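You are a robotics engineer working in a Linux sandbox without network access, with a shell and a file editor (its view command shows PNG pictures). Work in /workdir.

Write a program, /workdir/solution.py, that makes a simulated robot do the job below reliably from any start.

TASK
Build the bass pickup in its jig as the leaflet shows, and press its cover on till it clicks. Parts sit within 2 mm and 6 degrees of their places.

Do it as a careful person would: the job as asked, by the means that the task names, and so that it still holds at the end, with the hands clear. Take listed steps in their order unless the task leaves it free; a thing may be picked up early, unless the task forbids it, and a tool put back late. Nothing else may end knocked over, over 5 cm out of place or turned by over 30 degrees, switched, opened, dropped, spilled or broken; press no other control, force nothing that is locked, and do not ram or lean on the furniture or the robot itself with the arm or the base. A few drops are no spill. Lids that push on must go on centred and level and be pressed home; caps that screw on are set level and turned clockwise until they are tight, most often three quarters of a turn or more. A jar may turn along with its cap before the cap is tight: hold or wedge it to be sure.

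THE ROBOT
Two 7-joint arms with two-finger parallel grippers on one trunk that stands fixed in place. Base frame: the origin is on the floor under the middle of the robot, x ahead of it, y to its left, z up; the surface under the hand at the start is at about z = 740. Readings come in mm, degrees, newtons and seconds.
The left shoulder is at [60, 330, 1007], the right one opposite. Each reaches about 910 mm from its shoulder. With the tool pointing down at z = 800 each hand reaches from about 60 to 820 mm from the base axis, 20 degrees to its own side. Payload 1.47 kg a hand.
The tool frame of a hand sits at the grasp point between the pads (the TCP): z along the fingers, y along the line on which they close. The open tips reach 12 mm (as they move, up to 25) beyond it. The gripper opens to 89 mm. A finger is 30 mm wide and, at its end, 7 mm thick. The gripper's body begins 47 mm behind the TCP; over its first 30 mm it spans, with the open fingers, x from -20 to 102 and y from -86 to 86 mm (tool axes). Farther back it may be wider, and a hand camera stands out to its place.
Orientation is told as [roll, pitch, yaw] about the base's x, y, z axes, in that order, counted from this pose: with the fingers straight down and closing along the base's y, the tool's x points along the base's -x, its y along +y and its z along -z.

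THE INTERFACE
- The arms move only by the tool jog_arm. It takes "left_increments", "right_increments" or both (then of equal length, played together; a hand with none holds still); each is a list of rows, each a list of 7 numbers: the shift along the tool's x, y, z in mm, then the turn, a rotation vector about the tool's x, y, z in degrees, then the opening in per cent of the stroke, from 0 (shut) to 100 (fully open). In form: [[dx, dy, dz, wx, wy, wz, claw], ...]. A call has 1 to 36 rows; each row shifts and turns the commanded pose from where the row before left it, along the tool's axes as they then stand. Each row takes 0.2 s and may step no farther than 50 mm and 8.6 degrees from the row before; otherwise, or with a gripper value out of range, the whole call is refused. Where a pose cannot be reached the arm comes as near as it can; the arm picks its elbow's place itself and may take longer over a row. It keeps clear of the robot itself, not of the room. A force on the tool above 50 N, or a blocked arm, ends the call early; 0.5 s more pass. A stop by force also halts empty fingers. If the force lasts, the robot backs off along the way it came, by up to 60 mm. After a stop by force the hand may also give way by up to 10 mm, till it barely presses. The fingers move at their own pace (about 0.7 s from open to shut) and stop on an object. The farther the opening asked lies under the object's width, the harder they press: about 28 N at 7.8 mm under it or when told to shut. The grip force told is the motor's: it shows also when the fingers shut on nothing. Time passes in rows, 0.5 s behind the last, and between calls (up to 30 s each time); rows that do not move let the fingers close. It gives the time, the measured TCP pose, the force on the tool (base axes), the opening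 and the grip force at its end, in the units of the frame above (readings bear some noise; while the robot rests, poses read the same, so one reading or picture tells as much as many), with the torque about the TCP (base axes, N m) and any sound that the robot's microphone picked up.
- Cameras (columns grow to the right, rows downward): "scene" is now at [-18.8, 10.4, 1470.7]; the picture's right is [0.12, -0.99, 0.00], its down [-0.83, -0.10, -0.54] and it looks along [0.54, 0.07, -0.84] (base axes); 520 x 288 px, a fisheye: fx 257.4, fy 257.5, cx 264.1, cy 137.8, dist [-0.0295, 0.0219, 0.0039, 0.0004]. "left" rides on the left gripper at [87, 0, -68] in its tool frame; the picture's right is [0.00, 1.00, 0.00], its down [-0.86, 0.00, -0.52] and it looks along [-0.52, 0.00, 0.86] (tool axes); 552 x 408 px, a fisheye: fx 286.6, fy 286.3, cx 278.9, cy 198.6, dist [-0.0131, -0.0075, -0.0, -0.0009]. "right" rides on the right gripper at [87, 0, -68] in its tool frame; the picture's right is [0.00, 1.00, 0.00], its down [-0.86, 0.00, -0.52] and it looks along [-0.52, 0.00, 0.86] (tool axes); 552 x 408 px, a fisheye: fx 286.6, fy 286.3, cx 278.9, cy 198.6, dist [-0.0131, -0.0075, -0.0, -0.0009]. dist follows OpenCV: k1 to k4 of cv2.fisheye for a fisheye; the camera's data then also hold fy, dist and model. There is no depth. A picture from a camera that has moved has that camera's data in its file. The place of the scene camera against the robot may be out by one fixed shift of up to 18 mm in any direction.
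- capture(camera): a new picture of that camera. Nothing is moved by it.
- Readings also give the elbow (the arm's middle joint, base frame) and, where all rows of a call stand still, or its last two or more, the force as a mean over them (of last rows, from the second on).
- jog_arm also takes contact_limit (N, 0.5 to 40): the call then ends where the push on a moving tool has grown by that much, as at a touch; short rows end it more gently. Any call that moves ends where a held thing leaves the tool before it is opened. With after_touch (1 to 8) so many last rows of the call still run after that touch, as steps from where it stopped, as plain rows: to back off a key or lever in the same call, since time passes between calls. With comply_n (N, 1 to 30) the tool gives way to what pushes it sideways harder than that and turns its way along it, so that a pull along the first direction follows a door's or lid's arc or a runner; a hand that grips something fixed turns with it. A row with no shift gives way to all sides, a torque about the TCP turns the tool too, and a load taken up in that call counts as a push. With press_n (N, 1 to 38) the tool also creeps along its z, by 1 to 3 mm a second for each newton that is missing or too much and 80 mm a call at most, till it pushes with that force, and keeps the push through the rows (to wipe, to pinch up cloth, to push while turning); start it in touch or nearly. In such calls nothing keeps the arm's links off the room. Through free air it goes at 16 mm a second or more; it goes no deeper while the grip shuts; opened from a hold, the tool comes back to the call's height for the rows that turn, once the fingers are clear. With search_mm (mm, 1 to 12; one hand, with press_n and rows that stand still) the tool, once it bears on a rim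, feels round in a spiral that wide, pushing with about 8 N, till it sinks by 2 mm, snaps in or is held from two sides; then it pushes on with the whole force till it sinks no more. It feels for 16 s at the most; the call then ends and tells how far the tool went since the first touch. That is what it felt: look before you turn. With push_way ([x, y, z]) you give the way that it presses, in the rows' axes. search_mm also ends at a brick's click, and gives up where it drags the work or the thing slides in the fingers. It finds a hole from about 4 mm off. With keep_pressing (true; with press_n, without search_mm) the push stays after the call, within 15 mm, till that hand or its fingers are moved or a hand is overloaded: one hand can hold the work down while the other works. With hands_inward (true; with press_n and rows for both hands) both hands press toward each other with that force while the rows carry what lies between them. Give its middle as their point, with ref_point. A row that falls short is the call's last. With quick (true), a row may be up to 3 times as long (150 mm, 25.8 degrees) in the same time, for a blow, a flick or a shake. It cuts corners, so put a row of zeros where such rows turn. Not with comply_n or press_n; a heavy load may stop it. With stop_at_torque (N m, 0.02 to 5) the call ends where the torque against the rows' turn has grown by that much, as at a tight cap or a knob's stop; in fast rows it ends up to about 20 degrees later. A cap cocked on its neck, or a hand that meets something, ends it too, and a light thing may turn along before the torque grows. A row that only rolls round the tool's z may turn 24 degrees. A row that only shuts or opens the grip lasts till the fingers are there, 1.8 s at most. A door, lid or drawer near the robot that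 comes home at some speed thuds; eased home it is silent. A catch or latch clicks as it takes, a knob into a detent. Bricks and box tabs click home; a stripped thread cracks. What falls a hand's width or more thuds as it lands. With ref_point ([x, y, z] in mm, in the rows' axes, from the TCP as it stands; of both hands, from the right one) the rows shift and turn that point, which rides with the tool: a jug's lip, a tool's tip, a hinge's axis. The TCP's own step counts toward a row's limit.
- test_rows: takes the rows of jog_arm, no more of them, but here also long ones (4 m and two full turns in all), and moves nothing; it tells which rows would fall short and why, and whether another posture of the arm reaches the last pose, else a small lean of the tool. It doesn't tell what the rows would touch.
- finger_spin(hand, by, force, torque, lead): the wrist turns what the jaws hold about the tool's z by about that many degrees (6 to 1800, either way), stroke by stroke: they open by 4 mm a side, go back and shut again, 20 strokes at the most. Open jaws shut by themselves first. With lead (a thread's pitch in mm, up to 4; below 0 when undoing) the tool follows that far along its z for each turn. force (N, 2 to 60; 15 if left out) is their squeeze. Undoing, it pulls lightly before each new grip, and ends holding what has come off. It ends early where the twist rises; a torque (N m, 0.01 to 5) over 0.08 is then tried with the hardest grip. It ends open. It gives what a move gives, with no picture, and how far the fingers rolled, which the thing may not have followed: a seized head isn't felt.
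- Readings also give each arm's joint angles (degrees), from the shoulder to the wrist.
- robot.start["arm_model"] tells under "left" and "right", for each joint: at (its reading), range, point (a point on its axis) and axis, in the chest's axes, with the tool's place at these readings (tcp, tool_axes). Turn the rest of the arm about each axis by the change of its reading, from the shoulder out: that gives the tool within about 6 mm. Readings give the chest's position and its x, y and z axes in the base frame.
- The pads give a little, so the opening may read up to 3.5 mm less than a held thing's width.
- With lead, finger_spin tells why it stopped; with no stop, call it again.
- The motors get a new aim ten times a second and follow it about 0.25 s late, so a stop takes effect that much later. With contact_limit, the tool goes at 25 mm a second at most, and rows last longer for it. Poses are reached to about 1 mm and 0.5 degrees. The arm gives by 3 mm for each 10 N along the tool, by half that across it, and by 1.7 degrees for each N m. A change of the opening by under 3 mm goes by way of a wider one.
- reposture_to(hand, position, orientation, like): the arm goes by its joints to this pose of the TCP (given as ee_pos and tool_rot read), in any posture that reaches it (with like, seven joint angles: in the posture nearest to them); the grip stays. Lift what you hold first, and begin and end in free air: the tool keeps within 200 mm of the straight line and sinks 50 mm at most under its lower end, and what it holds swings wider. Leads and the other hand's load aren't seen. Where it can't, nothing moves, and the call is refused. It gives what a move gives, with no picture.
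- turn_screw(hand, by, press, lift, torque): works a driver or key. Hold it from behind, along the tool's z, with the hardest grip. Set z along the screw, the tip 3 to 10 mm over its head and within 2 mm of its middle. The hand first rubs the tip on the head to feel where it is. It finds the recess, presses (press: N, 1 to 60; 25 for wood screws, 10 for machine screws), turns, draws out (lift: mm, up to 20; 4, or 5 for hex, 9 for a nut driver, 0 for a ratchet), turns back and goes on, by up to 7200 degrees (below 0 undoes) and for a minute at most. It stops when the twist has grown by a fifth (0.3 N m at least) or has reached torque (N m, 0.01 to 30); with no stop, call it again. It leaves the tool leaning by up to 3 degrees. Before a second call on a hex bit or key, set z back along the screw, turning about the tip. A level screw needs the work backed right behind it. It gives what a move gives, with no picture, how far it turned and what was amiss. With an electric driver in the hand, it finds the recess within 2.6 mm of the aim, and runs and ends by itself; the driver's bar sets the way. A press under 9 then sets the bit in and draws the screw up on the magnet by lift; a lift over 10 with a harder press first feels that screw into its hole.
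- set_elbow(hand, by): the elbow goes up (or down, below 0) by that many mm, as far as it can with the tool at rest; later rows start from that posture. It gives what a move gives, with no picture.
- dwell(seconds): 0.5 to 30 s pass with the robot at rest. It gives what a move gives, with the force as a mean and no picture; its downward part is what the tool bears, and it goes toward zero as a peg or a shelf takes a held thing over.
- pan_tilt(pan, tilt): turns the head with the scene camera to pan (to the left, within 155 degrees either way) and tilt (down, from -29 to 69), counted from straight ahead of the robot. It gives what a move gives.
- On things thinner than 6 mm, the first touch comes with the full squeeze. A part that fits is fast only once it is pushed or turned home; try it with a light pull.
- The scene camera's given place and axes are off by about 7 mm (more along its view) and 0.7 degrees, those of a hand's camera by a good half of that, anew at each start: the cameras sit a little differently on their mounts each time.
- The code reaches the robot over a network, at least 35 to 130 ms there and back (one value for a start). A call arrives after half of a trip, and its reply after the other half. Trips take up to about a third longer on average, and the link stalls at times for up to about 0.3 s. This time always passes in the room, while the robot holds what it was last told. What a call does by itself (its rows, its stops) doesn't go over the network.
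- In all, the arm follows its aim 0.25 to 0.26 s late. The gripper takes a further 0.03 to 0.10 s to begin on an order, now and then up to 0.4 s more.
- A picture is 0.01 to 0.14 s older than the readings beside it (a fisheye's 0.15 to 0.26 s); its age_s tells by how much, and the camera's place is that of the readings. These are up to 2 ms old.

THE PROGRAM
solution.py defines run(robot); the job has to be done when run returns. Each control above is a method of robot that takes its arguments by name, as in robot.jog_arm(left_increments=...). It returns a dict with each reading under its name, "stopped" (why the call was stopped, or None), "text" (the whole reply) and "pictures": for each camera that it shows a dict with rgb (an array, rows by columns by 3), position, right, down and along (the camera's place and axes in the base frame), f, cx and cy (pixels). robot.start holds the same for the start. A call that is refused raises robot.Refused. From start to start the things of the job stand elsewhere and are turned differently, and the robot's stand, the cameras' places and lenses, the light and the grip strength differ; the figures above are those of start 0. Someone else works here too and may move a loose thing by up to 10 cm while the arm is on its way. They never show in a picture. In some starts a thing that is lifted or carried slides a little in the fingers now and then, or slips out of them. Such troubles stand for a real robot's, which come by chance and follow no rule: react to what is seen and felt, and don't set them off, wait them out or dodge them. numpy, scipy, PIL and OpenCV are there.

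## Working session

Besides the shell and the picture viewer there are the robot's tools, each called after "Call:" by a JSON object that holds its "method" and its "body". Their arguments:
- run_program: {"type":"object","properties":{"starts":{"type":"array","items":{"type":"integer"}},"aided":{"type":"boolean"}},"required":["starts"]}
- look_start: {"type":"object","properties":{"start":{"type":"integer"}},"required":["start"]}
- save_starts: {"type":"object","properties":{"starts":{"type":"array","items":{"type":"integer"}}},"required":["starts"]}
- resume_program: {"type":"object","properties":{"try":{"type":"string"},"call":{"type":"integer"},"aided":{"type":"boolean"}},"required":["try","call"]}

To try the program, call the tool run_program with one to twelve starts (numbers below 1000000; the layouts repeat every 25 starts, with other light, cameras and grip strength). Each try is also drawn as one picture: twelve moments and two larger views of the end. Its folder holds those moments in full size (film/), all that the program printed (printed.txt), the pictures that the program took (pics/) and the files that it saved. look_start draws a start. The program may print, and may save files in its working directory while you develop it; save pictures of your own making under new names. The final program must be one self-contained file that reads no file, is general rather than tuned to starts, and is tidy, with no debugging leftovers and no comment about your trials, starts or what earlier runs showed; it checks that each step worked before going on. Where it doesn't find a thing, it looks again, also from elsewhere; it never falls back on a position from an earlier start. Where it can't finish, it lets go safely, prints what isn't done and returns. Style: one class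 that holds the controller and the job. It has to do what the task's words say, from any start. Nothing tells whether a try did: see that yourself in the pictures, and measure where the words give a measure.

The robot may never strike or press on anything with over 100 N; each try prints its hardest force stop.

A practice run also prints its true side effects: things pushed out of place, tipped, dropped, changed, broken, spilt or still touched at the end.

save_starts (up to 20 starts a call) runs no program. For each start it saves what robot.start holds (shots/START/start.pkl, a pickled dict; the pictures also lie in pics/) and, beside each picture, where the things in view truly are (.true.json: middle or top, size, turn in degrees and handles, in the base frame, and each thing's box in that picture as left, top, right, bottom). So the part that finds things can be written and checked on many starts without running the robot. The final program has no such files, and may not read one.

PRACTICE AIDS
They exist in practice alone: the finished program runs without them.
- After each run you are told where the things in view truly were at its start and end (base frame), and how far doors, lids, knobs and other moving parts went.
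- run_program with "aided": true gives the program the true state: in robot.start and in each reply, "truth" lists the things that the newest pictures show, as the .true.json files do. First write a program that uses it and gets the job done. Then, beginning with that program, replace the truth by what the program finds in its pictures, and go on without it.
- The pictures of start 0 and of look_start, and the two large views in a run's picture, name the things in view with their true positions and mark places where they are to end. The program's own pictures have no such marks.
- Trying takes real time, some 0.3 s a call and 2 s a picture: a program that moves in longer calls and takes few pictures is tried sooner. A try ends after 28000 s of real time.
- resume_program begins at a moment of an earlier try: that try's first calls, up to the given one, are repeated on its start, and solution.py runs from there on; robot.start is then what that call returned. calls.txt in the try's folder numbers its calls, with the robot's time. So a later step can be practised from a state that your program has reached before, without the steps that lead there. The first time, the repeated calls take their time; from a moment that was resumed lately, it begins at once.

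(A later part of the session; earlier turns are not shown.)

Call:
{"method": "run_program", "body": {"starts": [37,38,39,40,41,42,43,44,45,46,47,48], "aided": true}}

```text
start 37: the program ran to its end; ended at 1158 s after 747 calls; force stops 0; side effects: none; picture: runs/043_start37/film.png
truly, at the start (base frame, mm): pickup baseplate middle [482.0, 97.0, 750.0], turned 16.0 degrees; ferrite bar middle [485.0, -90.0, 757.0], turned -90.0 degrees; wound coil middle [628.0, 93.0, 746.0], turned -51.0 degrees; wound coil middle [738.0, 168.0, 746.0], turned 85.0 degrees; pole piece middle [537.0, 0.0, 752.0], turned 105.0 degrees; pole piece middle [539.0, -73.0, 752.0], turned -29.0 degrees; pole piece middle [728.0, -29.0, 752.0], turned 80.0 degrees; pole piece middle [694.0, -335.0, 752.0], turned -86.0 degrees; pole piece middle [668.0, 13.0, 752.0], turned 125.0 degrees; pole piece middle [528.0, -342.0, 752.0], turned 137.0 degrees; pole piece middle [505.0, -406.0, 752.0], turned -112.0 degrees; pole piece middle [710.0, -205.0, 752.0], turned -54.0 degrees; pickup cover middle [512.0, -215.0, 750.0], turned -56.0 degrees; magnet rest middle [485.0, -90.0, 747.0], turned -90.0 degrees; pole holder middle [635.0, -280.0, 747.0], turned -90.0 degrees
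truly, at the end (base frame, mm): pickup baseplate middle [625.0, -90.0, 769.0], turned -90.0 degrees; wound coil middle [637.0, -90.0, 773.0], turned -90.0 degrees; wound coil middle [614.0, -90.0, 773.0], turned -90.0 degrees; pole piece middle [614.0, -61.0, 773.0], turned 105.0 degrees; pole piece middle [614.0, -80.0, 773.0], turned -7.0 degrees; pole piece middle [637.0, -61.0, 773.0], turned 78.0 degrees; pole piece middle [615.0, -119.0, 773.0], turned -61.0 degrees; pole piece middle [614.0, -99.0, 773.0], turned 71.0 degrees; pole piece middle [637.0, -118.0, 773.0], turned 155.0 degrees; pole piece middle [636.0, -99.0, 773.0], turned -88.0 degrees; pole piece middle [637.0, -80.0, 773.0], turned 15.0 degrees; pickup cover middle [625.0, -90.0, 773.0], turned 90.0 degrees; pole holder middle [635.0, -280.0, 747.0], turned -90.0 degrees; magnet rest middle [485.0, -90.0, 747.0], turned -90.0 degrees
lean 8
Setback: the pole slipped out of the fingers
The pickup is built and its cover has clicked.
built 13 robot time 1158.3 real 1175

start 38: the program ran to its end; ended at 845 s after 584 calls; force stops 0; side effects: none; picture: runs/043_start38/film.png
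truly, at the start (base frame, mm): pickup baseplate middle [499.0, 149.0, 750.0], turned 177.0 degrees; ferrite bar middle [567.0, -72.0, 757.0], turned -86.0 degrees; wound coil middle [591.0, 186.0, 746.0], turned 102.0 degrees; wound coil middle [735.0, 115.0, 746.0], turned -105.0 degrees; pole piece middle [669.0, 107.0, 752.0], turned 22.0 degrees; pole piece middle [651.0, 64.0, 752.0], turned -143.0 degrees; pole piece middle [558.0, -230.0, 752.0], turned -168.0 degrees; pole piece middle [747.0, -173.0, 752.0], turned 14.0 degrees; pole piece middle [520.0, -154.0, 752.0], turned 45.0 degrees; pole piece middle [577.0, 17.0, 752.0], turned 115.0 degrees; pole piece middle [563.0, -144.0, 752.0], turned -7.0 degrees; pole piece middle [502.0, -94.0, 752.0], turned -165.0 degrees; pickup cover middle [577.0, -393.0, 750.0], turned -33.0 degrees; magnet rest middle [567.0, -72.0, 747.0], turned -86.0 degrees; pole holder middle [685.0, -230.0, 747.0], turned -90.0 degrees
truly, at the end (base frame, mm): pickup baseplate middle [675.0, -40.0, 769.0], turned 90.0 degrees; ferrite bar middle [675.0, -40.0, 764.0], turned -90.0 degrees; wound coil middle [687.0, -40.0, 773.0], turned 90.0 degrees; wound coil middle [664.0, -40.0, 773.0], turned 90.0 degrees; pole piece middle [687.0, -68.0, 773.0], turned 17.0 degrees; pole piece middle [664.0, -68.0, 773.0], turned 168.0 degrees; pole piece middle [664.0, -11.0, 773.0], turned -155.0 degrees; pole piece middle [687.0, -49.0, 773.0], turned 15.0 degrees; pole piece middle [687.0, -30.0, 773.0], turned 55.0 degrees; pole piece middle [664.0, -30.0, 773.0], turned 12.0 degrees; pole piece middle [687.0, -11.0, 773.0], turned -161.0 degrees; pickup cover middle [675.0, -40.0, 773.0], turned 90.0 degrees; pole holder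 middle [685.0, -230.0, 747.0], turned -90.0 degrees
lean 15
Setback: the coil slipped out of the fingers
The pickup is built and its cover has clicked.
built 13 robot time 845.3 real 827

start 39: the program ran to its end; ended at 1030 s after 671 calls; force stops 0; side effects: none; picture: runs/043_start39/film.png
truly, at the start (base frame, mm): pickup baseplate middle [569.0, 89.0, 750.0], turned -110.0 degrees; ferrite bar middle [505.0, -44.0, 757.0], turned -81.0 degrees; wound coil middle [572.0, 223.0, 746.0], turned -121.0 degrees; wound coil middle [742.0, 132.0, 746.0], turned -20.0 degrees; pole piece middle [604.0, -131.0, 752.0], turned -6.0 degrees; pole piece middle [491.0, 61.0, 752.0], turned 86.0 degrees; pole piece middle [772.0, -154.0, 752.0], turned 121.0 degrees; pole piece middle [537.0, -332.0, 752.0], turned -151.0 degrees; pole piece middle [623.0, -328.0, 752.0], turned -179.0 degrees; pole piece middle [590.0, -315.0, 752.0], turned 102.0 degrees; pole piece middle [790.0, -321.0, 752.0], turned 75.0 degrees; pole piece middle [785.0, -121.0, 752.0], turned -60.0 degrees; pickup cover middle [540.0, -175.0, 750.0], turned -65.0 degrees; magnet rest middle [505.0, -44.0, 747.0], turned -81.0 degrees; pole holder middle [685.0, -230.0, 747.0], turned -90.0 degrees
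truly, at the end (base frame, mm): pickup baseplate middle [675.0, -40.0, 769.0], turned -90.0 degrees; wound coil middle [664.0, -40.0, 773.0], turned 90.0 degrees; wound coil middle [687.0, -40.0, 773.0], turned -90.0 degrees; pole piece middle [664.0, -31.0, 773.0], turned -27.0 degrees; pole piece middle [687.0, -12.0, 773.0], turned 64.0 degrees; pole piece middle [664.0, -69.0, 773.0], turned 79.0 degrees; pole piece middle [686.0, -69.0, 773.0], turned -30.0 degrees; pickup cover middle [675.0, -40.0, 773.0], turned 90.0 degrees; pole holder middle [685.0, -230.0, 747.0], turned -90.0 degrees
lean 8
Setback: the coil cannot be seated as it is held
Setback: the coil cannot be seated as it is held
The pickup is built and its cover has clicked.
built 13 robot time 1029.8 real 1043

start 40: the program ran to its end; ended at 843 s after 565 calls; force stops 0; side effects: none; picture: runs/043_start40/film.png
truly, at the start (base frame, mm): pickup baseplate middle [537.0, 343.0, 750.0], turned -135.0 degrees; ferrite bar middle [500.0, 80.0, 757.0], turned -71.0 degrees; wound coil middle [512.0, 220.0, 746.0], turned -75.0 degrees; wound coil middle [750.0, 388.0, 746.0], turned -20.0 degrees; pole piece middle [780.0, -37.0, 752.0], turned -125.0 degrees; pole piece middle [562.0, 31.0, 752.0], turned -176.0 degrees; pole piece middle [613.0, -31.0, 752.0], turned 168.0 degrees; pole piece middle [646.0, 262.0, 752.0], turned -166.0 degrees; pole piece middle [677.0, 207.0, 752.0], turned -60.0 degrees; pole piece middle [666.0, 299.0, 752.0], turned -134.0 degrees; pole piece middle [600.0, 5.0, 752.0], turned -67.0 degrees; pole piece middle [730.0, -200.0, 752.0], turned -108.0 degrees; pickup cover middle [558.0, -130.0, 750.0], turned 173.0 degrees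; magnet rest middle [500.0, 80.0, 747.0], turned -71.0 degrees; pole holder middle [685.0, -80.0, 747.0], turned -90.0 degrees
truly, at the end (base frame, mm): pole piece middle [687.0, 140.0, 773.0], turned -75.0 degrees; pole piece middle [687.0, 102.0, 773.0], turned -167.0 degrees; pole piece middle [664.0, 139.0, 773.0], turned 172.0 degrees; pole piece middle [663.0, 120.0, 773.0], turned 178.0 degrees; pole piece middle [664.0, 82.0, 773.0], turned 11.0 degrees; pole piece middle [664.0, 102.0, 773.0], turned -146.0 degrees; pole piece middle [686.0, 82.0, 773.0], turned -48.0 degrees; pole piece middle [686.0, 120.0, 773.0], turned -80.0 degrees; pickup cover middle [675.0, 111.0, 773.0], turned 90.0 degrees; magnet rest middle [500.0, 80.0, 747.0], turned -71.0 degrees
lean 15
Setback: the baseplate is no longer where it was
The pickup is built and its cover has clicked.
built 13 robot time 842.7 real 825

start 41: the program ran to its end; ended at 739 s after 525 calls; force stops 0; side effects: none; picture: runs/043_start41/film.png
truly, at the start (base frame, mm): pickup baseplate middle [530.0, 55.0, 750.0], turned 100.0 degrees; ferrite bar middle [512.0, -107.0, 757.0], turned -108.0 degrees; wound coil middle [706.0, -111.0, 746.0], turned -96.0 degrees; wound coil middle [590.0, 162.0, 746.0], turned -138.0 degrees; pole piece middle [564.0, -326.0, 752.0], turned 37.0 degrees; pole piece middle [557.0, -385.0, 752.0], turned -89.0 degrees; pole piece middle [701.0, -343.0, 752.0], turned -35.0 degrees; pole piece middle [586.0, -463.0, 752.0], turned 60.0 degrees; pole piece middle [443.0, 21.0, 752.0], turned 108.0 degrees; pole piece middle [561.0, -214.0, 752.0], turned 140.0 degrees; pole piece middle [591.0, -10.0, 752.0], turned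 40.0 degrees; pole piece middle [454.0, -95.0, 752.0], turned 69.0 degrees; pickup cover middle [469.0, -263.0, 750.0], turned -88.0 degrees; magnet rest middle [512.0, -107.0, 747.0], turned -108.0 degrees; pole holder middle [635.0, -280.0, 747.0], turned -90.0 degrees
truly, at the end (base frame, mm): pickup baseplate middle [626.0, -89.0, 769.0], turned 90.0 degrees; wound coil middle [614.0, -90.0, 773.0], turned -90.0 degrees; wound coil middle [637.0, -90.0, 773.0], turned -90.0 degrees; pole piece middle [614.0, -99.0, 773.0], turned 61.0 degrees; pole piece middle [614.0, -61.0, 773.0], turned -55.0 degrees; pole piece middle [637.0, -118.0, 773.0], turned -44.0 degrees; pole piece middle [614.0, -118.0, 773.0], turned 97.0 degrees; pole piece middle [637.0, -61.0, 773.0], turned 119.0 degrees; pole piece middle [614.0, -80.0, 773.0], turned 149.0 degrees; pole piece middle [637.0, -99.0, 773.0], turned 44.0 degrees; pole piece middle [637.0, -80.0, 773.0], turned 86.0 degrees; pickup cover middle [626.0, -89.0, 773.0], turned -90.0 degrees; pole holder middle [635.0, -280.0, 747.0], turned -90.0 degrees; magnet rest middle [512.0, -107.0, 747.0], turned -108.0 degrees
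lean 30
The pickup is built and its cover has clicked.
built 13 robot time 738.9 real 724

start 42: the program ran to its end; ended at 572 s after 400 calls; force stops 0; side effects: bp pole7 is still touched; picture: runs/043_start42/film.png
truly, at the start (base frame, mm): pickup baseplate middle [516.0, 258.0, 751.0], turned -51.0 degrees; ferrite bar middle [443.0, 45.0, 757.0], turned -85.0 degrees; wound coil middle [553.0, 0.0, 746.0], turned -98.0 degrees; wound coil middle [667.0, 179.0, 746.0], turned 10.0 degrees; pole piece middle [704.0, -106.0, 752.0], turned -112.0 degrees; pole piece middle [719.0, -164.0, 752.0], turned -31.0 degrees; pole piece middle [707.0, -15.0, 752.0], turned -128.0 degrees; pole piece middle [531.0, -234.0, 752.0], turned -121.0 degrees; pole piece middle [554.0, 157.0, 752.0], turned -81.0 degrees; pole piece middle [498.0, 50.0, 752.0], turned 42.0 degrees; pole piece middle [701.0, 49.0, 752.0], turned 171.0 degrees; pole piece middle [483.0, -70.0, 752.0], turned 14.0 degrees; pickup cover middle [516.0, -151.0, 750.0], turned -110.0 degrees; pole holder middle [635.0, -130.0, 747.0], turned -90.0 degrees; magnet rest middle [443.0, 45.0, 747.0], turned -85.0 degrees
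truly, at the end (base frame, mm): pickup baseplate middle [625.0, 61.0, 769.0], turned -90.0 degrees; ferrite bar middle [624.0, 60.0, 764.0], turned -90.0 degrees; wound coil middle [613.0, 61.0, 773.0], turned -90.0 degrees; wound coil middle [637.0, 60.0, 773.0], turned -90.0 degrees; pole piece middle [704.0, -106.0, 752.0], turned -112.0 degrees; pole piece middle [505.0, 89.0, 752.0], turned -61.0 degrees; pole piece middle [526.0, -60.0, 752.0], turned -158.0 degrees; pole piece middle [531.0, -234.0, 752.0], turned -121.0 degrees; pole piece middle [554.0, 157.0, 752.0], turned -81.0 degrees; pole piece middle [701.0, 49.0, 752.0], turned 171.0 degrees; pole piece middle [328.0, 88.0, 1281.0], turned 81.0 degrees; pickup cover middle [516.0, -151.0, 750.0], turned -110.0 degrees
lean 22
Setback: the bar slipped out of the fingers
Setback: right hand out of reach, approached as far as the arm can
Setback: it found no way there; nothing moved
Setback: it found no way there; nothing moved
Setback: it found no way there; nothing moved
Setback: it found no way there; nothing moved
Setback: it found no way there; nothing moved
Setback: it found no way there; nothing moved
Setback: it found no way there; nothing moved
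Setback: it found no way there; nothing moved
Setback: it found no way there; nothing moved
Not done: seating the pole, seating the pole, seating the pole, seating the pole, seating the pole, seating the pole, seating the pole, seating the pole, seating the cover, pressing the cover home.
built 4 robot time 571.9 real 586

start 43: the program ran to its end; ended at 768 s after 535 calls; force stops 0; side effects: none; picture: runs/043_start43/film.png
truly, at the start (base frame, mm): pickup baseplate middle [570.0, 237.0, 750.0], turned -116.0 degrees; ferrite bar middle [531.0, 116.0, 757.0], turned -89.0 degrees; wound coil middle [596.0, 336.0, 746.0], turned 152.0 degrees; wound coil middle [696.0, 256.0, 746.0], turned -142.0 degrees; pole piece middle [768.0, 81.0, 752.0], turned 154.0 degrees; pole piece middle [517.0, 5.0, 752.0], turned -2.0 degrees; pole piece middle [596.0, 29.0, 752.0], turned -86.0 degrees; pole piece middle [829.0, -236.0, 752.0], turned -67.0 degrees; pole piece middle [739.0, 165.0, 752.0], turned 101.0 degrees; pole piece middle [746.0, -197.0, 752.0], turned 16.0 degrees; pole piece middle [599.0, -142.0, 752.0], turned 141.0 degrees; pole piece middle [689.0, 192.0, 752.0], turned 86.0 degrees; pickup cover middle [528.0, -74.0, 750.0], turned -167.0 degrees; magnet rest middle [531.0, 116.0, 747.0], turned -89.0 degrees; pole holder middle [685.0, -130.0, 747.0], turned -90.0 degrees
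truly, at the end (base frame, mm): pickup baseplate middle [675.0, 61.0, 769.0], turned 90.0 degrees; wound coil middle [687.0, 61.0, 773.0], turned 90.0 degrees; wound coil middle [664.0, 60.0, 773.0], turned 90.0 degrees; pole piece middle [687.0, 52.0, 773.0], turned -169.0 degrees; pole piece middle [687.0, 89.0, 773.0], turned 21.0 degrees; pole piece middle [687.0, 32.0, 773.0], turned -108.0 degrees; pole piece middle [687.0, 70.0, 773.0], turned -174.0 degrees; pole piece middle [664.0, 51.0, 773.0], turned 148.0 degrees; pole piece middle [664.0, 89.0, 773.0], turned 179.0 degrees; pole piece middle [664.0, 70.0, 773.0], turned 83.0 degrees; pickup cover middle [675.0, 61.0, 773.0], turned -90.0 degrees; magnet rest middle [531.0, 116.0, 747.0], turned -89.0 degrees
lean 15
The pickup is built and its cover has clicked.
built 13 robot time 768.1 real 743

start 44: the program ran to its end; ended at 958 s after 647 calls; force stops 0; side effects: none; picture: runs/043_start44/film.png
truly, at the start (base frame, mm): pickup baseplate middle [462.0, 229.0, 750.0], turned -13.0 degrees; ferrite bar middle [480.0, -59.0, 757.0], turned -61.0 degrees; wound coil middle [696.0, 127.0, 746.0], turned 64.0 degrees; wound coil middle [597.0, 223.0, 746.0], turned -22.0 degrees; pole piece middle [485.0, -139.0, 752.0], turned -143.0 degrees; pole piece middle [490.0, -306.0, 752.0], turned 52.0 degrees; pole piece middle [599.0, 109.0, 752.0], turned 40.0 degrees; pole piece middle [705.0, 51.0, 752.0], turned -95.0 degrees; pole piece middle [459.0, 104.0, 752.0], turned 58.0 degrees; pole piece middle [516.0, 76.0, 752.0], turned 52.0 degrees; pole piece middle [503.0, -263.0, 752.0], turned 10.0 degrees; pole piece middle [549.0, -398.0, 752.0], turned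 -62.0 degrees; pickup cover middle [770.0, -371.0, 750.0], turned -137.0 degrees; pole holder middle [635.0, -230.0, 747.0], turned -90.0 degrees; magnet rest middle [480.0, -59.0, 747.0], turned -61.0 degrees; leaflet middle [876.0, 43.0, 873.0], turned -94.0 degrees
truly, at the end (base frame, mm): pickup baseplate middle [626.0, -40.0, 769.0], turned 90.0 degrees; wound coil middle [614.0, -40.0, 773.0], turned -91.0 degrees; wound coil middle [637.0, -40.0, 773.0], turned -90.0 degrees; pole piece middle [637.0, -50.0, 773.0], turned -133.0 degrees; pole piece middle [637.0, -69.0, 773.0], turned 88.0 degrees; pole piece middle [637.0, -31.0, 773.0], turned 28.0 degrees; pole piece middle [614.0, -31.0, 773.0], turned -76.0 degrees; pole piece middle [637.0, -12.0, 773.0], turned 31.0 degrees; pole piece middle [614.0, -50.0, 773.0], turned 37.0 degrees; pole piece middle [614.0, -12.0, 773.0], turned 14.0 degrees; pole piece middle [614.0, -69.0, 773.0], turned -14.0 degrees; pickup cover middle [626.0, -40.0, 773.0], turned -90.0 degrees; pole holder middle [635.0, -230.0, 747.0], turned -90.0 degrees
lean 22
Setback: the baseplate is no longer where it was
Setback: the coil slipped out of the fingers
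The pickup is built and its cover has clicked.
built 13 robot time 957.6 real 960

start 45: the program ran to its end; ended at 815 s after 560 calls; force stops 0; side effects: none; picture: runs/043_start45/film.png
truly, at the start (base frame, mm): pickup baseplate middle [552.0, 340.0, 750.0], turned -41.0 degrees; ferrite bar middle [615.0, 121.0, 757.0], turned -85.0 degrees; wound coil middle [640.0, 341.0, 746.0], turned -101.0 degrees; wound coil middle [714.0, 302.0, 746.0], turned 82.0 degrees; pole piece middle [626.0, -220.0, 752.0], turned -28.0 degrees; pole piece middle [646.0, 254.0, 752.0], turned 61.0 degrees; pole piece middle [634.0, 50.0, 752.0], turned -96.0 degrees; pole piece middle [665.0, -123.0, 752.0], turned -177.0 degrees; pole piece middle [798.0, 116.0, 752.0], turned -144.0 degrees; pole piece middle [550.0, 4.0, 752.0], turned -90.0 degrees; pole piece middle [810.0, 38.0, 752.0], turned -120.0 degrees; pole piece middle [696.0, -190.0, 752.0], turned -3.0 degrees; pickup cover middle [600.0, -51.0, 750.0], turned 171.0 degrees; pole holder middle [735.0, -80.0, 747.0], turned -90.0 degrees; magnet rest middle [615.0, 121.0, 747.0], turned -85.0 degrees
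truly, at the end (base frame, mm): wound coil middle [736.0, 110.0, 773.0], turned 90.0 degrees; pole piece middle [736.0, 101.0, 773.0], turned -10.0 degrees; pole piece middle [713.0, 120.0, 773.0], turned 39.0 degrees; pole piece middle [736.0, 82.0, 773.0], turned -122.0 degrees; pole piece middle [713.0, 101.0, 773.0], turned -166.0 degrees; pole piece middle [713.0, 139.0, 773.0], turned -84.0 degrees; pole piece middle [736.0, 139.0, 773.0], turned -52.0 degrees; pole piece middle [736.0, 120.0, 773.0], turned 170.0 degrees; pole piece middle [713.0, 82.0, 773.0], turned 16.0 degrees; pickup cover middle [725.0, 111.0, 773.0], turned 90.0 degrees
lean 8
The pickup is built and its cover has clicked.
built 13 robot time 815.5 real 786

start 46: the program ran to its end; ended at 791 s after 557 calls; force stops 0; side effects: none; picture: runs/043_start46/film.png
truly, at the start (base frame, mm): pickup baseplate middle [618.0, 273.0, 750.0], turned -160.0 degrees; ferrite bar middle [498.0, -11.0, 757.0], turned -97.0 degrees; wound coil middle [623.0, 164.0, 746.0], turned 129.0 degrees; wound coil middle [754.0, 142.0, 746.0], turned 26.0 degrees; pole piece middle [578.0, -32.0, 752.0], turned -159.0 degrees; pole piece middle [503.0, -195.0, 752.0], turned 124.0 degrees; pole piece middle [777.0, -167.0, 752.0], turned 88.0 degrees; pole piece middle [627.0, -115.0, 752.0], turned 177.0 degrees; pole piece middle [561.0, -275.0, 752.0], turned -52.0 degrees; pole piece middle [780.0, 13.0, 752.0], turned -156.0 degrees; pole piece middle [755.0, -134.0, 752.0], turned -133.0 degrees; pickup cover middle [593.0, -198.0, 750.0], turned 87.0 degrees; magnet rest middle [498.0, -11.0, 747.0], turned -97.0 degrees; pole holder middle [685.0, -180.0,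 747.0], turned -90.0 degrees
truly, at the end (base frame, mm): pickup baseplate middle [675.0, 11.0, 769.0], turned 90.0 degrees; wound coil middle [686.0, 11.0, 773.0], turned 90.0 degrees; wound coil middle [663.0, 11.0, 773.0], turned -90.0 degrees; pole piece middle [663.0, -18.0, 773.0], turned -169.0 degrees; pole piece middle [686.0, 39.0, 773.0], turned 140.0 degrees; pole piece middle [687.0, 20.0, 773.0], turned 115.0 degrees; pole piece middle [663.0, 20.0, 773.0], turned -159.0 degrees; pole piece middle [686.0, 1.0, 773.0], turned -11.0 degrees; pole piece middle [686.0, -18.0, 773.0], turned -121.0 degrees; pole piece middle [663.0, 1.0, 773.0], turned -126.0 degrees; pickup cover middle [675.0, 11.0, 773.0], turned 90.0 degrees
lean 15
Setback: the baseplate is no longer where it was
The pickup is built and its cover has clicked.
built 13 robot time 790.9 real 777

start 47: the program ran to its end; ended at 992 s after 671 calls; force stops 0; side effects: none; picture: runs/043_start47/film.png
truly, at the start (base frame, mm): pickup baseplate middle [741.0, 119.0, 750.0], turned 144.0 degrees; ferrite bar middle [526.0, 2.0, 757.0], turned -106.0 degrees; wound coil middle [533.0, 160.0, 746.0], turned 3.0 degrees; wound coil middle [781.0, -88.0, 746.0], turned -91.0 degrees; pole piece middle [616.0, -223.0, 752.0], turned 22.0 degrees; pole piece middle [663.0, 100.0, 752.0], turned 104.0 degrees; pole piece middle [604.0, -382.0, 752.0], turned 171.0 degrees; pole piece middle [508.0, -78.0, 752.0], turned 4.0 degrees; pole piece middle [756.0, -261.0, 752.0], turned 29.0 degrees; pole piece middle [595.0, -118.0, 752.0], turned -176.0 degrees; pole piece middle [724.0, -349.0, 752.0], turned 162.0 degrees; pole piece middle [555.0, -101.0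, 752.0], turned 91.0 degrees; pickup cover middle [530.0, -239.0, 750.0], turned -142.0 degrees; magnet rest middle [526.0, 2.0, 747.0], turned -106.0 degrees; pole holder middle [685.0, -230.0, 747.0], turned -90.0 degrees
truly, at the end (base frame, mm): pickup baseplate middle [675.0, -39.0, 769.0], turned 90.0 degrees; wound coil middle [687.0, -40.0, 773.0], turned 90.0 degrees; wound coil middle [664.0, -39.0, 773.0], turned -90.0 degrees; pole piece middle [664.0, -49.0, 773.0], turned 43.0 degrees; pole piece middle [687.0, -11.0, 773.0], turned 3.0 degrees; pole piece middle [687.0, -68.0, 773.0], turned 21.0 degrees; pole piece middle [664.0, -11.0, 773.0], turned -165.0 degrees; pole piece middle [687.0, -49.0, 773.0], turned -159.0 degrees; pole piece middle [687.0, -30.0, 773.0], turned 85.0 degrees; pickup cover middle [675.0, -39.0, 773.0], turned -90.0 degrees; pole holder middle [685.0, -230.0, 747.0], turned -90.0 degrees
lean 15
Setback: right hand out of reach, approached as far as the arm can
The pickup is built and its cover has clicked.
built 13 robot time 991.7 real 952

start 48: the program ran to its end; ended at 748 s after 528 calls; force stops 0; side effects: none; picture: runs/043_start48/film.png
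truly, at the start (base frame, mm): pickup baseplate middle [434.0, 205.0, 750.0], turned 142.0 degrees; ferrite bar middle [408.0, 75.0, 757.0], turned -110.0 degrees; wound coil middle [554.0, 169.0, 746.0], turned -135.0 degrees; wound coil middle [539.0, 297.0, 746.0], turned 25.0 degrees; pole piece middle [655.0, 134.0, 752.0], turned 121.0 degrees; pole piece middle [514.0, 109.0, 752.0], turned 138.0 degrees; pole piece middle [621.0, 162.0, 752.0], turned 11.0 degrees; pole piece middle [437.0, -109.0, 752.0], turned 117.0 degrees; pole piece middle [644.0, 51.0, 752.0], turned 42.0 degrees; pole piece middle [506.0, -179.0, 752.0], turned 10.0 degrees; pole piece middle [660.0, -200.0, 752.0], turned -21.0 degrees; pole piece middle [442.0, -28.0, 752.0], turned 54.0 degrees; pickup cover middle [527.0, -334.0, 750.0], turned -1.0 degrees; pole holder middle [585.0, -180.0, 747.0], turned -90.0 degrees; leaflet middle [832.0, 100.0, 873.0], turned -73.0 degrees; magnet rest middle [408.0, 75.0, 747.0], turned -110.0 degrees
truly, at the end (base frame, mm): pickup baseplate middle [575.0, 11.0, 769.0], turned 90.0 degrees; wound coil middle [564.0, 10.0, 773.0], turned 90.0 degrees; wound coil middle [587.0, 11.0, 773.0], turned -90.0 degrees; pole piece middle [587.0, -18.0, 773.0], turned 95.0 degrees; pole piece middle [564.0, 20.0, 773.0], turned 163.0 degrees; pole piece middle [564.0, 1.0, 773.0], turned 25.0 degrees; pole piece middle [587.0, 39.0, 773.0], turned 145.0 degrees; pole piece middle [564.0, -18.0, 773.0], turned 5.0 degrees; pole piece middle [564.0, 39.0, 773.0], turned 27.0 degrees; pole piece middle [587.0, 1.0, 773.0], turned 42.0 degrees; pole piece middle [587.0, 20.0, 773.0], turned 70.0 degrees; pickup cover middle [575.0, 11.0,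 773.0], turned 90.0 degrees; pole holder middle [585.0, -180.0, 747.0], turned -90.0 degrees; tuning machine middle [655.0, -624.0, 758.0], turned -90.0 degrees; magnet rest middle [408.0, 75.0, 747.0], turned -110.0 degrees
lean 8
The pickup is built and its cover has clicked.
built 13 robot time 747.7 real 742
```

```bash
cd /workdir; cat sim1.txt | cut -c1-300; python3 lg.py 043 | cut -c1-520; grep -v '    fit' runs/043_start42/log.txt | tail -22 | cut -c1-330
```

```text
ok 200 of 200 time 4 max 61 Counter({'lean coil': 69, 'lean cover': 41, 'lean baseplate': 18, 'put pole': 15, 'drag coil': 8, 'lean bar': 7, 'drag cover': 6, 'put baseplate': 2, 'put cover': 1})
== 043_start37 push_home SEATED put_down new piece(486,-1,752,94,0) put_down new piece(693,-203,745,-102,90) 383 !the pole slipped out of the fingers found fallen pole(694,-203,740,0,0,169) put_down new piece(505,30,745,43,90) found fallen pole(506,29,740,0,0,133) put_down SEATED new piece(636,-80,773,16,180) SEATED
== 043_start38 push_home SEATED new coil(728,123,746,-127,0) 311 !the coil slipped out of the fingers SEATED put_down new piece(536,21,752,20,0) put_down new piece(556,66,752,36,0) SEATED
== 043_start39 push_home SEATED 255 !the coil cannot be seated as it is held put_down new coil(575,-9,746,90,0) found coil(575,-9,740,0,0,90) SEATED 443 !the coil cannot be seated as it is held put_down new coil(555,20,746,-68,0) found coil(555,20,740,0,0,112) SEATED put_down new piece(576,21,752,60,0) put_down new piece(576,-25,752,-15,0) SEATED
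== 043_start40 new basep(557,291,751,-138,0) 146 !the baseplate is no longer where it was SEATED push_home SEATED put_down new piece(555,-10,752,-80,0) put_down new piece(557,-54,752,-108,0) SEATED
== 043_start41 push_home SEATED put_down new piece(506,-14,752,-35,0) put_down new piece(486,29,752,85,0) SEATED
== 043_start42 new bar(525,39,743,-76,180) 196 !the bar slipped out of the fingers new bar(625,59,764,-90,180) push_home SEATED drag new coil(524,0,746,-98,0) SEATED put_down new piece(505,89,752,-61,0) put_down new piece(526,-60,752,-158,0) 547 !! jog_arm None None [[right hand out of reach, approached as far as the arm can, row 5 (row 5: the arm is str 547 !right hand out of reach, approached as far as the arm can 551 !! jog_arm None None [[right hand out of reach, approached as far as the arm can, row 1 (row 1: 
== 043_start43 push_home SEATED put_down new piece(556,-1,752,-172,0) put_down new piece(555,-135,752,169,0) SEATED
== 043_start44 new basep(527,190,750,-9,0) 140 !the baseplate is no longer where it was SEATED push_home SEATED 347 !the coil slipped out of the fingers found coil(596,222,740,0,0,154) SEATED put_down new piece(506,20,752,-50,0) put_down new piece(466,35,752,25,0) SEATED
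== 043_start45 push_home SEATED put_down new piece(585,19,752,151,0) put_down new piece(645,6,752,-99,0) SEATED
== 043_start46 new basep(711,253,750,-167,0) 139 !the baseplate is no longer where it was SEATED push_home SEATED put_down new piece(576,10,752,-111,0) put_down new piece(555,71,752,121,0) SEATED
== 043_start47 push_home SEATED drag new coil(752,-139,746,-91,0) SEATED put_down new piece(577,-40,752,14,0) put_down new piece(555,96,752,-151,0) 480 !! jog_arm None None [[right hand out of reach, approached as far as the arm can, row 3 (row 3: the arm is str 480 !right hand out of reach, approached as far as the arm can 483 !! jog_arm None None [[right hand out of reach, approached as far as the arm can, row 2 (row 2: joint 6 at its 484 !! jog_arm None None [[right hand out of reach, approached as far as the ar
== 043_start48 push_home SEATED put_down new piece(455,10,752,24,0) put_down new piece(455,-66,752,76,0) SEATED
 521.3     feel True at [513.3 -66.9 776.5] miss [-0.22 -0.49  5.34] F [0.30, 0.00, 0.20]
 523.5   ~~ NEW pole piece [526.00, -60.00, 752.00] -158.00 0 jog_arm [513.4 -67.  776.5]
 525.2 take <item=<kind=pole pose=[483.04 -70.35 740.38   0.     0.     0.06] astray=False> hand=right held=[ -8.23   0.    39.71 179.32   0.   180.  ] pose=[ 484.08  -69.74  780.91 -179.32   -0.     30.06] margin=6.00 cost=5.75 direct=True>
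 539.8     feel False at [484.5 -69.5 781.9] miss [-0.    0.18  1.03] F [-0.20, 0.90, 0.20]
 540.6     feel False at [484.4 -69.4 780.4] miss [-0.1   0.28  0.25] F [-0.10, 0.70, 0.50]
 542.0     shut 9.70 20.50
 543.4 insert [-28.83  11.75   2.     0.     0.     0.  ]
 547.5   !! jog_arm None None [[right hand out of reach, approached as far as the arm can, row 5 (row 5: the arm is stretched; short by 24.0 mm and 0.0 degrees)]] [right, [587.20, -17.30, 835.30], 9.70]
 547.5 SETBACK in insert right hand out of reach, approached as far as the arm can
 548.6     shut 9.70 20.70
 551.2   !! jog_arm None None [[right hand out of reach, approached as far as the arm can, row 1 (row 1: the arm is stretched; short by 8.0 mm and 0.0 degrees)]] [right, [585.30, -17.50, 850.00], 9.70]
 558.0     shut 9.70 20.90
 559.4     shut 9.70 20.90
 560.8     shut 9.70 20.60
 562.2     shut 9.70 20.40
 563.6     shut 9.70 20.90
 565.0     shut 9.70 20.70
 566.4     shut 9.70 20.50
 567.7     shut 9.70 21.20
 569.1     shut 9.70 20.80
 570.5     shut 9.70 21.50
 571.9     shut 9.70 21.00
```

```bash
cd /workdir; grep -B12 -A2 '!! jog_arm None None \[\[' runs/043_start47/log.txt | cut -c1-330 | tail -18; echo; grep -B8 'SETBACK in insert the coil cannot' runs/043_start39/log.txt | cut -c1-300
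```

```text
 439.2     feel False at [ 710.7 -347.4  775.3] miss [ 0.5   1.   -0.63] F [-0.30, 0.40, -0.40]
 440.5     shut 9.60 21.40
 441.9 put_down [-29.06  11.96   2.     0.     0.     0.  ]
 455.4     feel True at [545.5  85.5 775.4] miss [-0.17 -0.36  5.12] F [0.20, 0.10, 1.00]
 457.6   ~~ NEW pole piece [555.00, 96.00, 752.00] -151.00 0 jog_arm [545.6  86.5 776. ]
 459.2 take <item=<kind=pole pose=[508.69 -78.1  740.23   0.     0.     0.03] astray=False> hand=right held=[ -0.     0.    39.94 180.     0.   180.  ] pose=[508.69 -78.1  780.16 180.    -0.    30.03] margin=6.00 cost=3.62 direct=True>
 465.5     fit T:pole [52] [508.66 -77.93 740.2   -0.01   0.    -0.06] q 0.93 d [-0.04  0.17 -0.03 -0.01  0.   -0.08] [[508.00, -78.00], 740.00, 4.00, 0]
 470.1     fit T:pole [53] [508.7  -78.05 740.17  -0.02   0.    -0.28] q 0.86 d [ 0.04 -0.11 -0.04 -0.01 -0.   -0.22] [[508.00, -78.00], 740.00, 4.00, 0]
 473.8     feel False at [509.1 -78.4 779.1] miss [ 0.4  -0.35 -1.03] F [-0.60, 0.50, -0.80]
 475.1     shut 9.70 22.30
 476.3 insert [-29.06  11.96   2.     0.     0.     0.  ]
 480.2   !! jog_arm None None [[right hand out of reach, approached as far as the arm can, row 3 (row 3: the arm is stretched; short by 23.0 mm and 0.0 degrees)]] [right, [575.10, -83.70, 834.40], 9.70]
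 480.2 SETBACK in insert right hand out of reach, approached as far as the arm can
 481.4     shut 9.70 22.40
 483.7   !! jog_arm None None [[right hand out of reach, approached as far as the arm can, row 2 (row 2: joint 6 at its end (1 is at the shoulder); short by 16.0 mm and 0.0 degrees)]] [right, [571.90, -83.70, 858.70], 9.70]
 484.6   !! jog_arm None None [[right hand out of reach, approached as far as the arm can, row 1 (row 1: joint 6 at its end (1 is at the shoulder); short by 6.0 mm and 0.0 degrees)]] [right, [571.30, -84.20, 869.40], 9.70]
 500.9 put_down [-29.06  11.96   2.     0.     0.     0.  ]
 511.8     feel True at [555.9 140.7 779.2] miss [0.52 0.2  5.09] F [-0.30, 0.20, 0.50]

 234.6     fit S:bar [29] [674.7  -40.34 761.13   0.03   0.03 -89.7 ] q 0.77 d [ 0.29 -0.39  0.    0.    0.    0.37] [[675.00, -40.00], 761.00, -90.00, 0]
 234.6  -> inspect <kind=bar pose=[ 0.72 -0.46  2.    0.    0.    0.19] astray=False>
 234.6 take <item=<kind=coil pose=[572.09 222.83 740.52   0.     0.    59.27] astray=False> hand=left held=[ -6.9    0.    31.98 179.56   0.   180.  ] pose=[573.31 224.88 773.15 179.56  -0.    59.27] margin=6.00 cost=5.06 direct=True>
 243.6     fit T:coil [30] [571.52 223.15 740.76   0.     0.01  59.26] q 0.86 d [-0.02  0.65  0.24  0.    0.01 -0.  ] [[572.00, 223.00], 740.00, -121.00, 0]
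 248.0     fit T:coil [31] [571.75 223.43 740.96  -0.     0.02  59.2 ] q 0.97 d [ 0.35 -0.05  0.31 -0.    0.01 -0.06] [[572.00, 223.00], 740.00, -121.00, 0]
 252.8     feel False at [573.  227.4 773.3] miss [ 0.03  1.92 -0.13] F [0.30, 0.00, -0.10]
 254.2     shut 21.80 28.00
 255.6 insert [ 0.47 11.43  8.    0.    0.   -0.18]
 255.6 SETBACK in insert the coil cannot be seated as it is held
--
 420.0     fit H:coil [47] [663.4  -39.81 767.62   0.09  -0.18 -89.8 ] q 0.94 d [-0.23 -0.2   0.51  0.07 -0.2   0.26] [[663.00, -40.00], 767.00, 90.00, 0]
 420.0  -> inspect <kind=coil pose=[  0.16 -11.77   8.51   0.07  -0.2    0.09] astray=False>
 420.0 take <item=<kind=coil pose=[742.38 132.26 740.54   0.     0.   159.52] astray=False> hand=left held=[ -6.9    0.    31.98 179.56   0.   180.  ] pose=[ 744.61  131.42  773.16 -179.56   -0.    -20.48] margin=6.00 cost=4.44 direct=True>
 430.8     fit T:coil [48] [742.6  131.55 740.74  -0.    -0.01 159.44] q 0.74 d [-0.46  0.58  0.2  -0.   -0.01 -0.08] [[742.00, 132.00], 740.00, -20.00, 0]
 435.4     fit T:coil [49] [742.61 131.84 741.04  -0.    -0.02 159.41] q 0.93 d [ 0.1  -0.27  0.41 -0.   -0.01 -0.03] [[742.00, 132.00], 740.00, -20.00, 0]
 440.3     feel False at [744.2 129.8 773.5] miss [-0.64 -1.2   0.03] F [0.60, -0.60, -0.70]
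 441.7     shut 22.00 28.50
 443.1 insert [ 0.47 11.43  8.    0.    0.   -0.18]
 443.1 SETBACK in insert the coil cannot be seated as it is held
```

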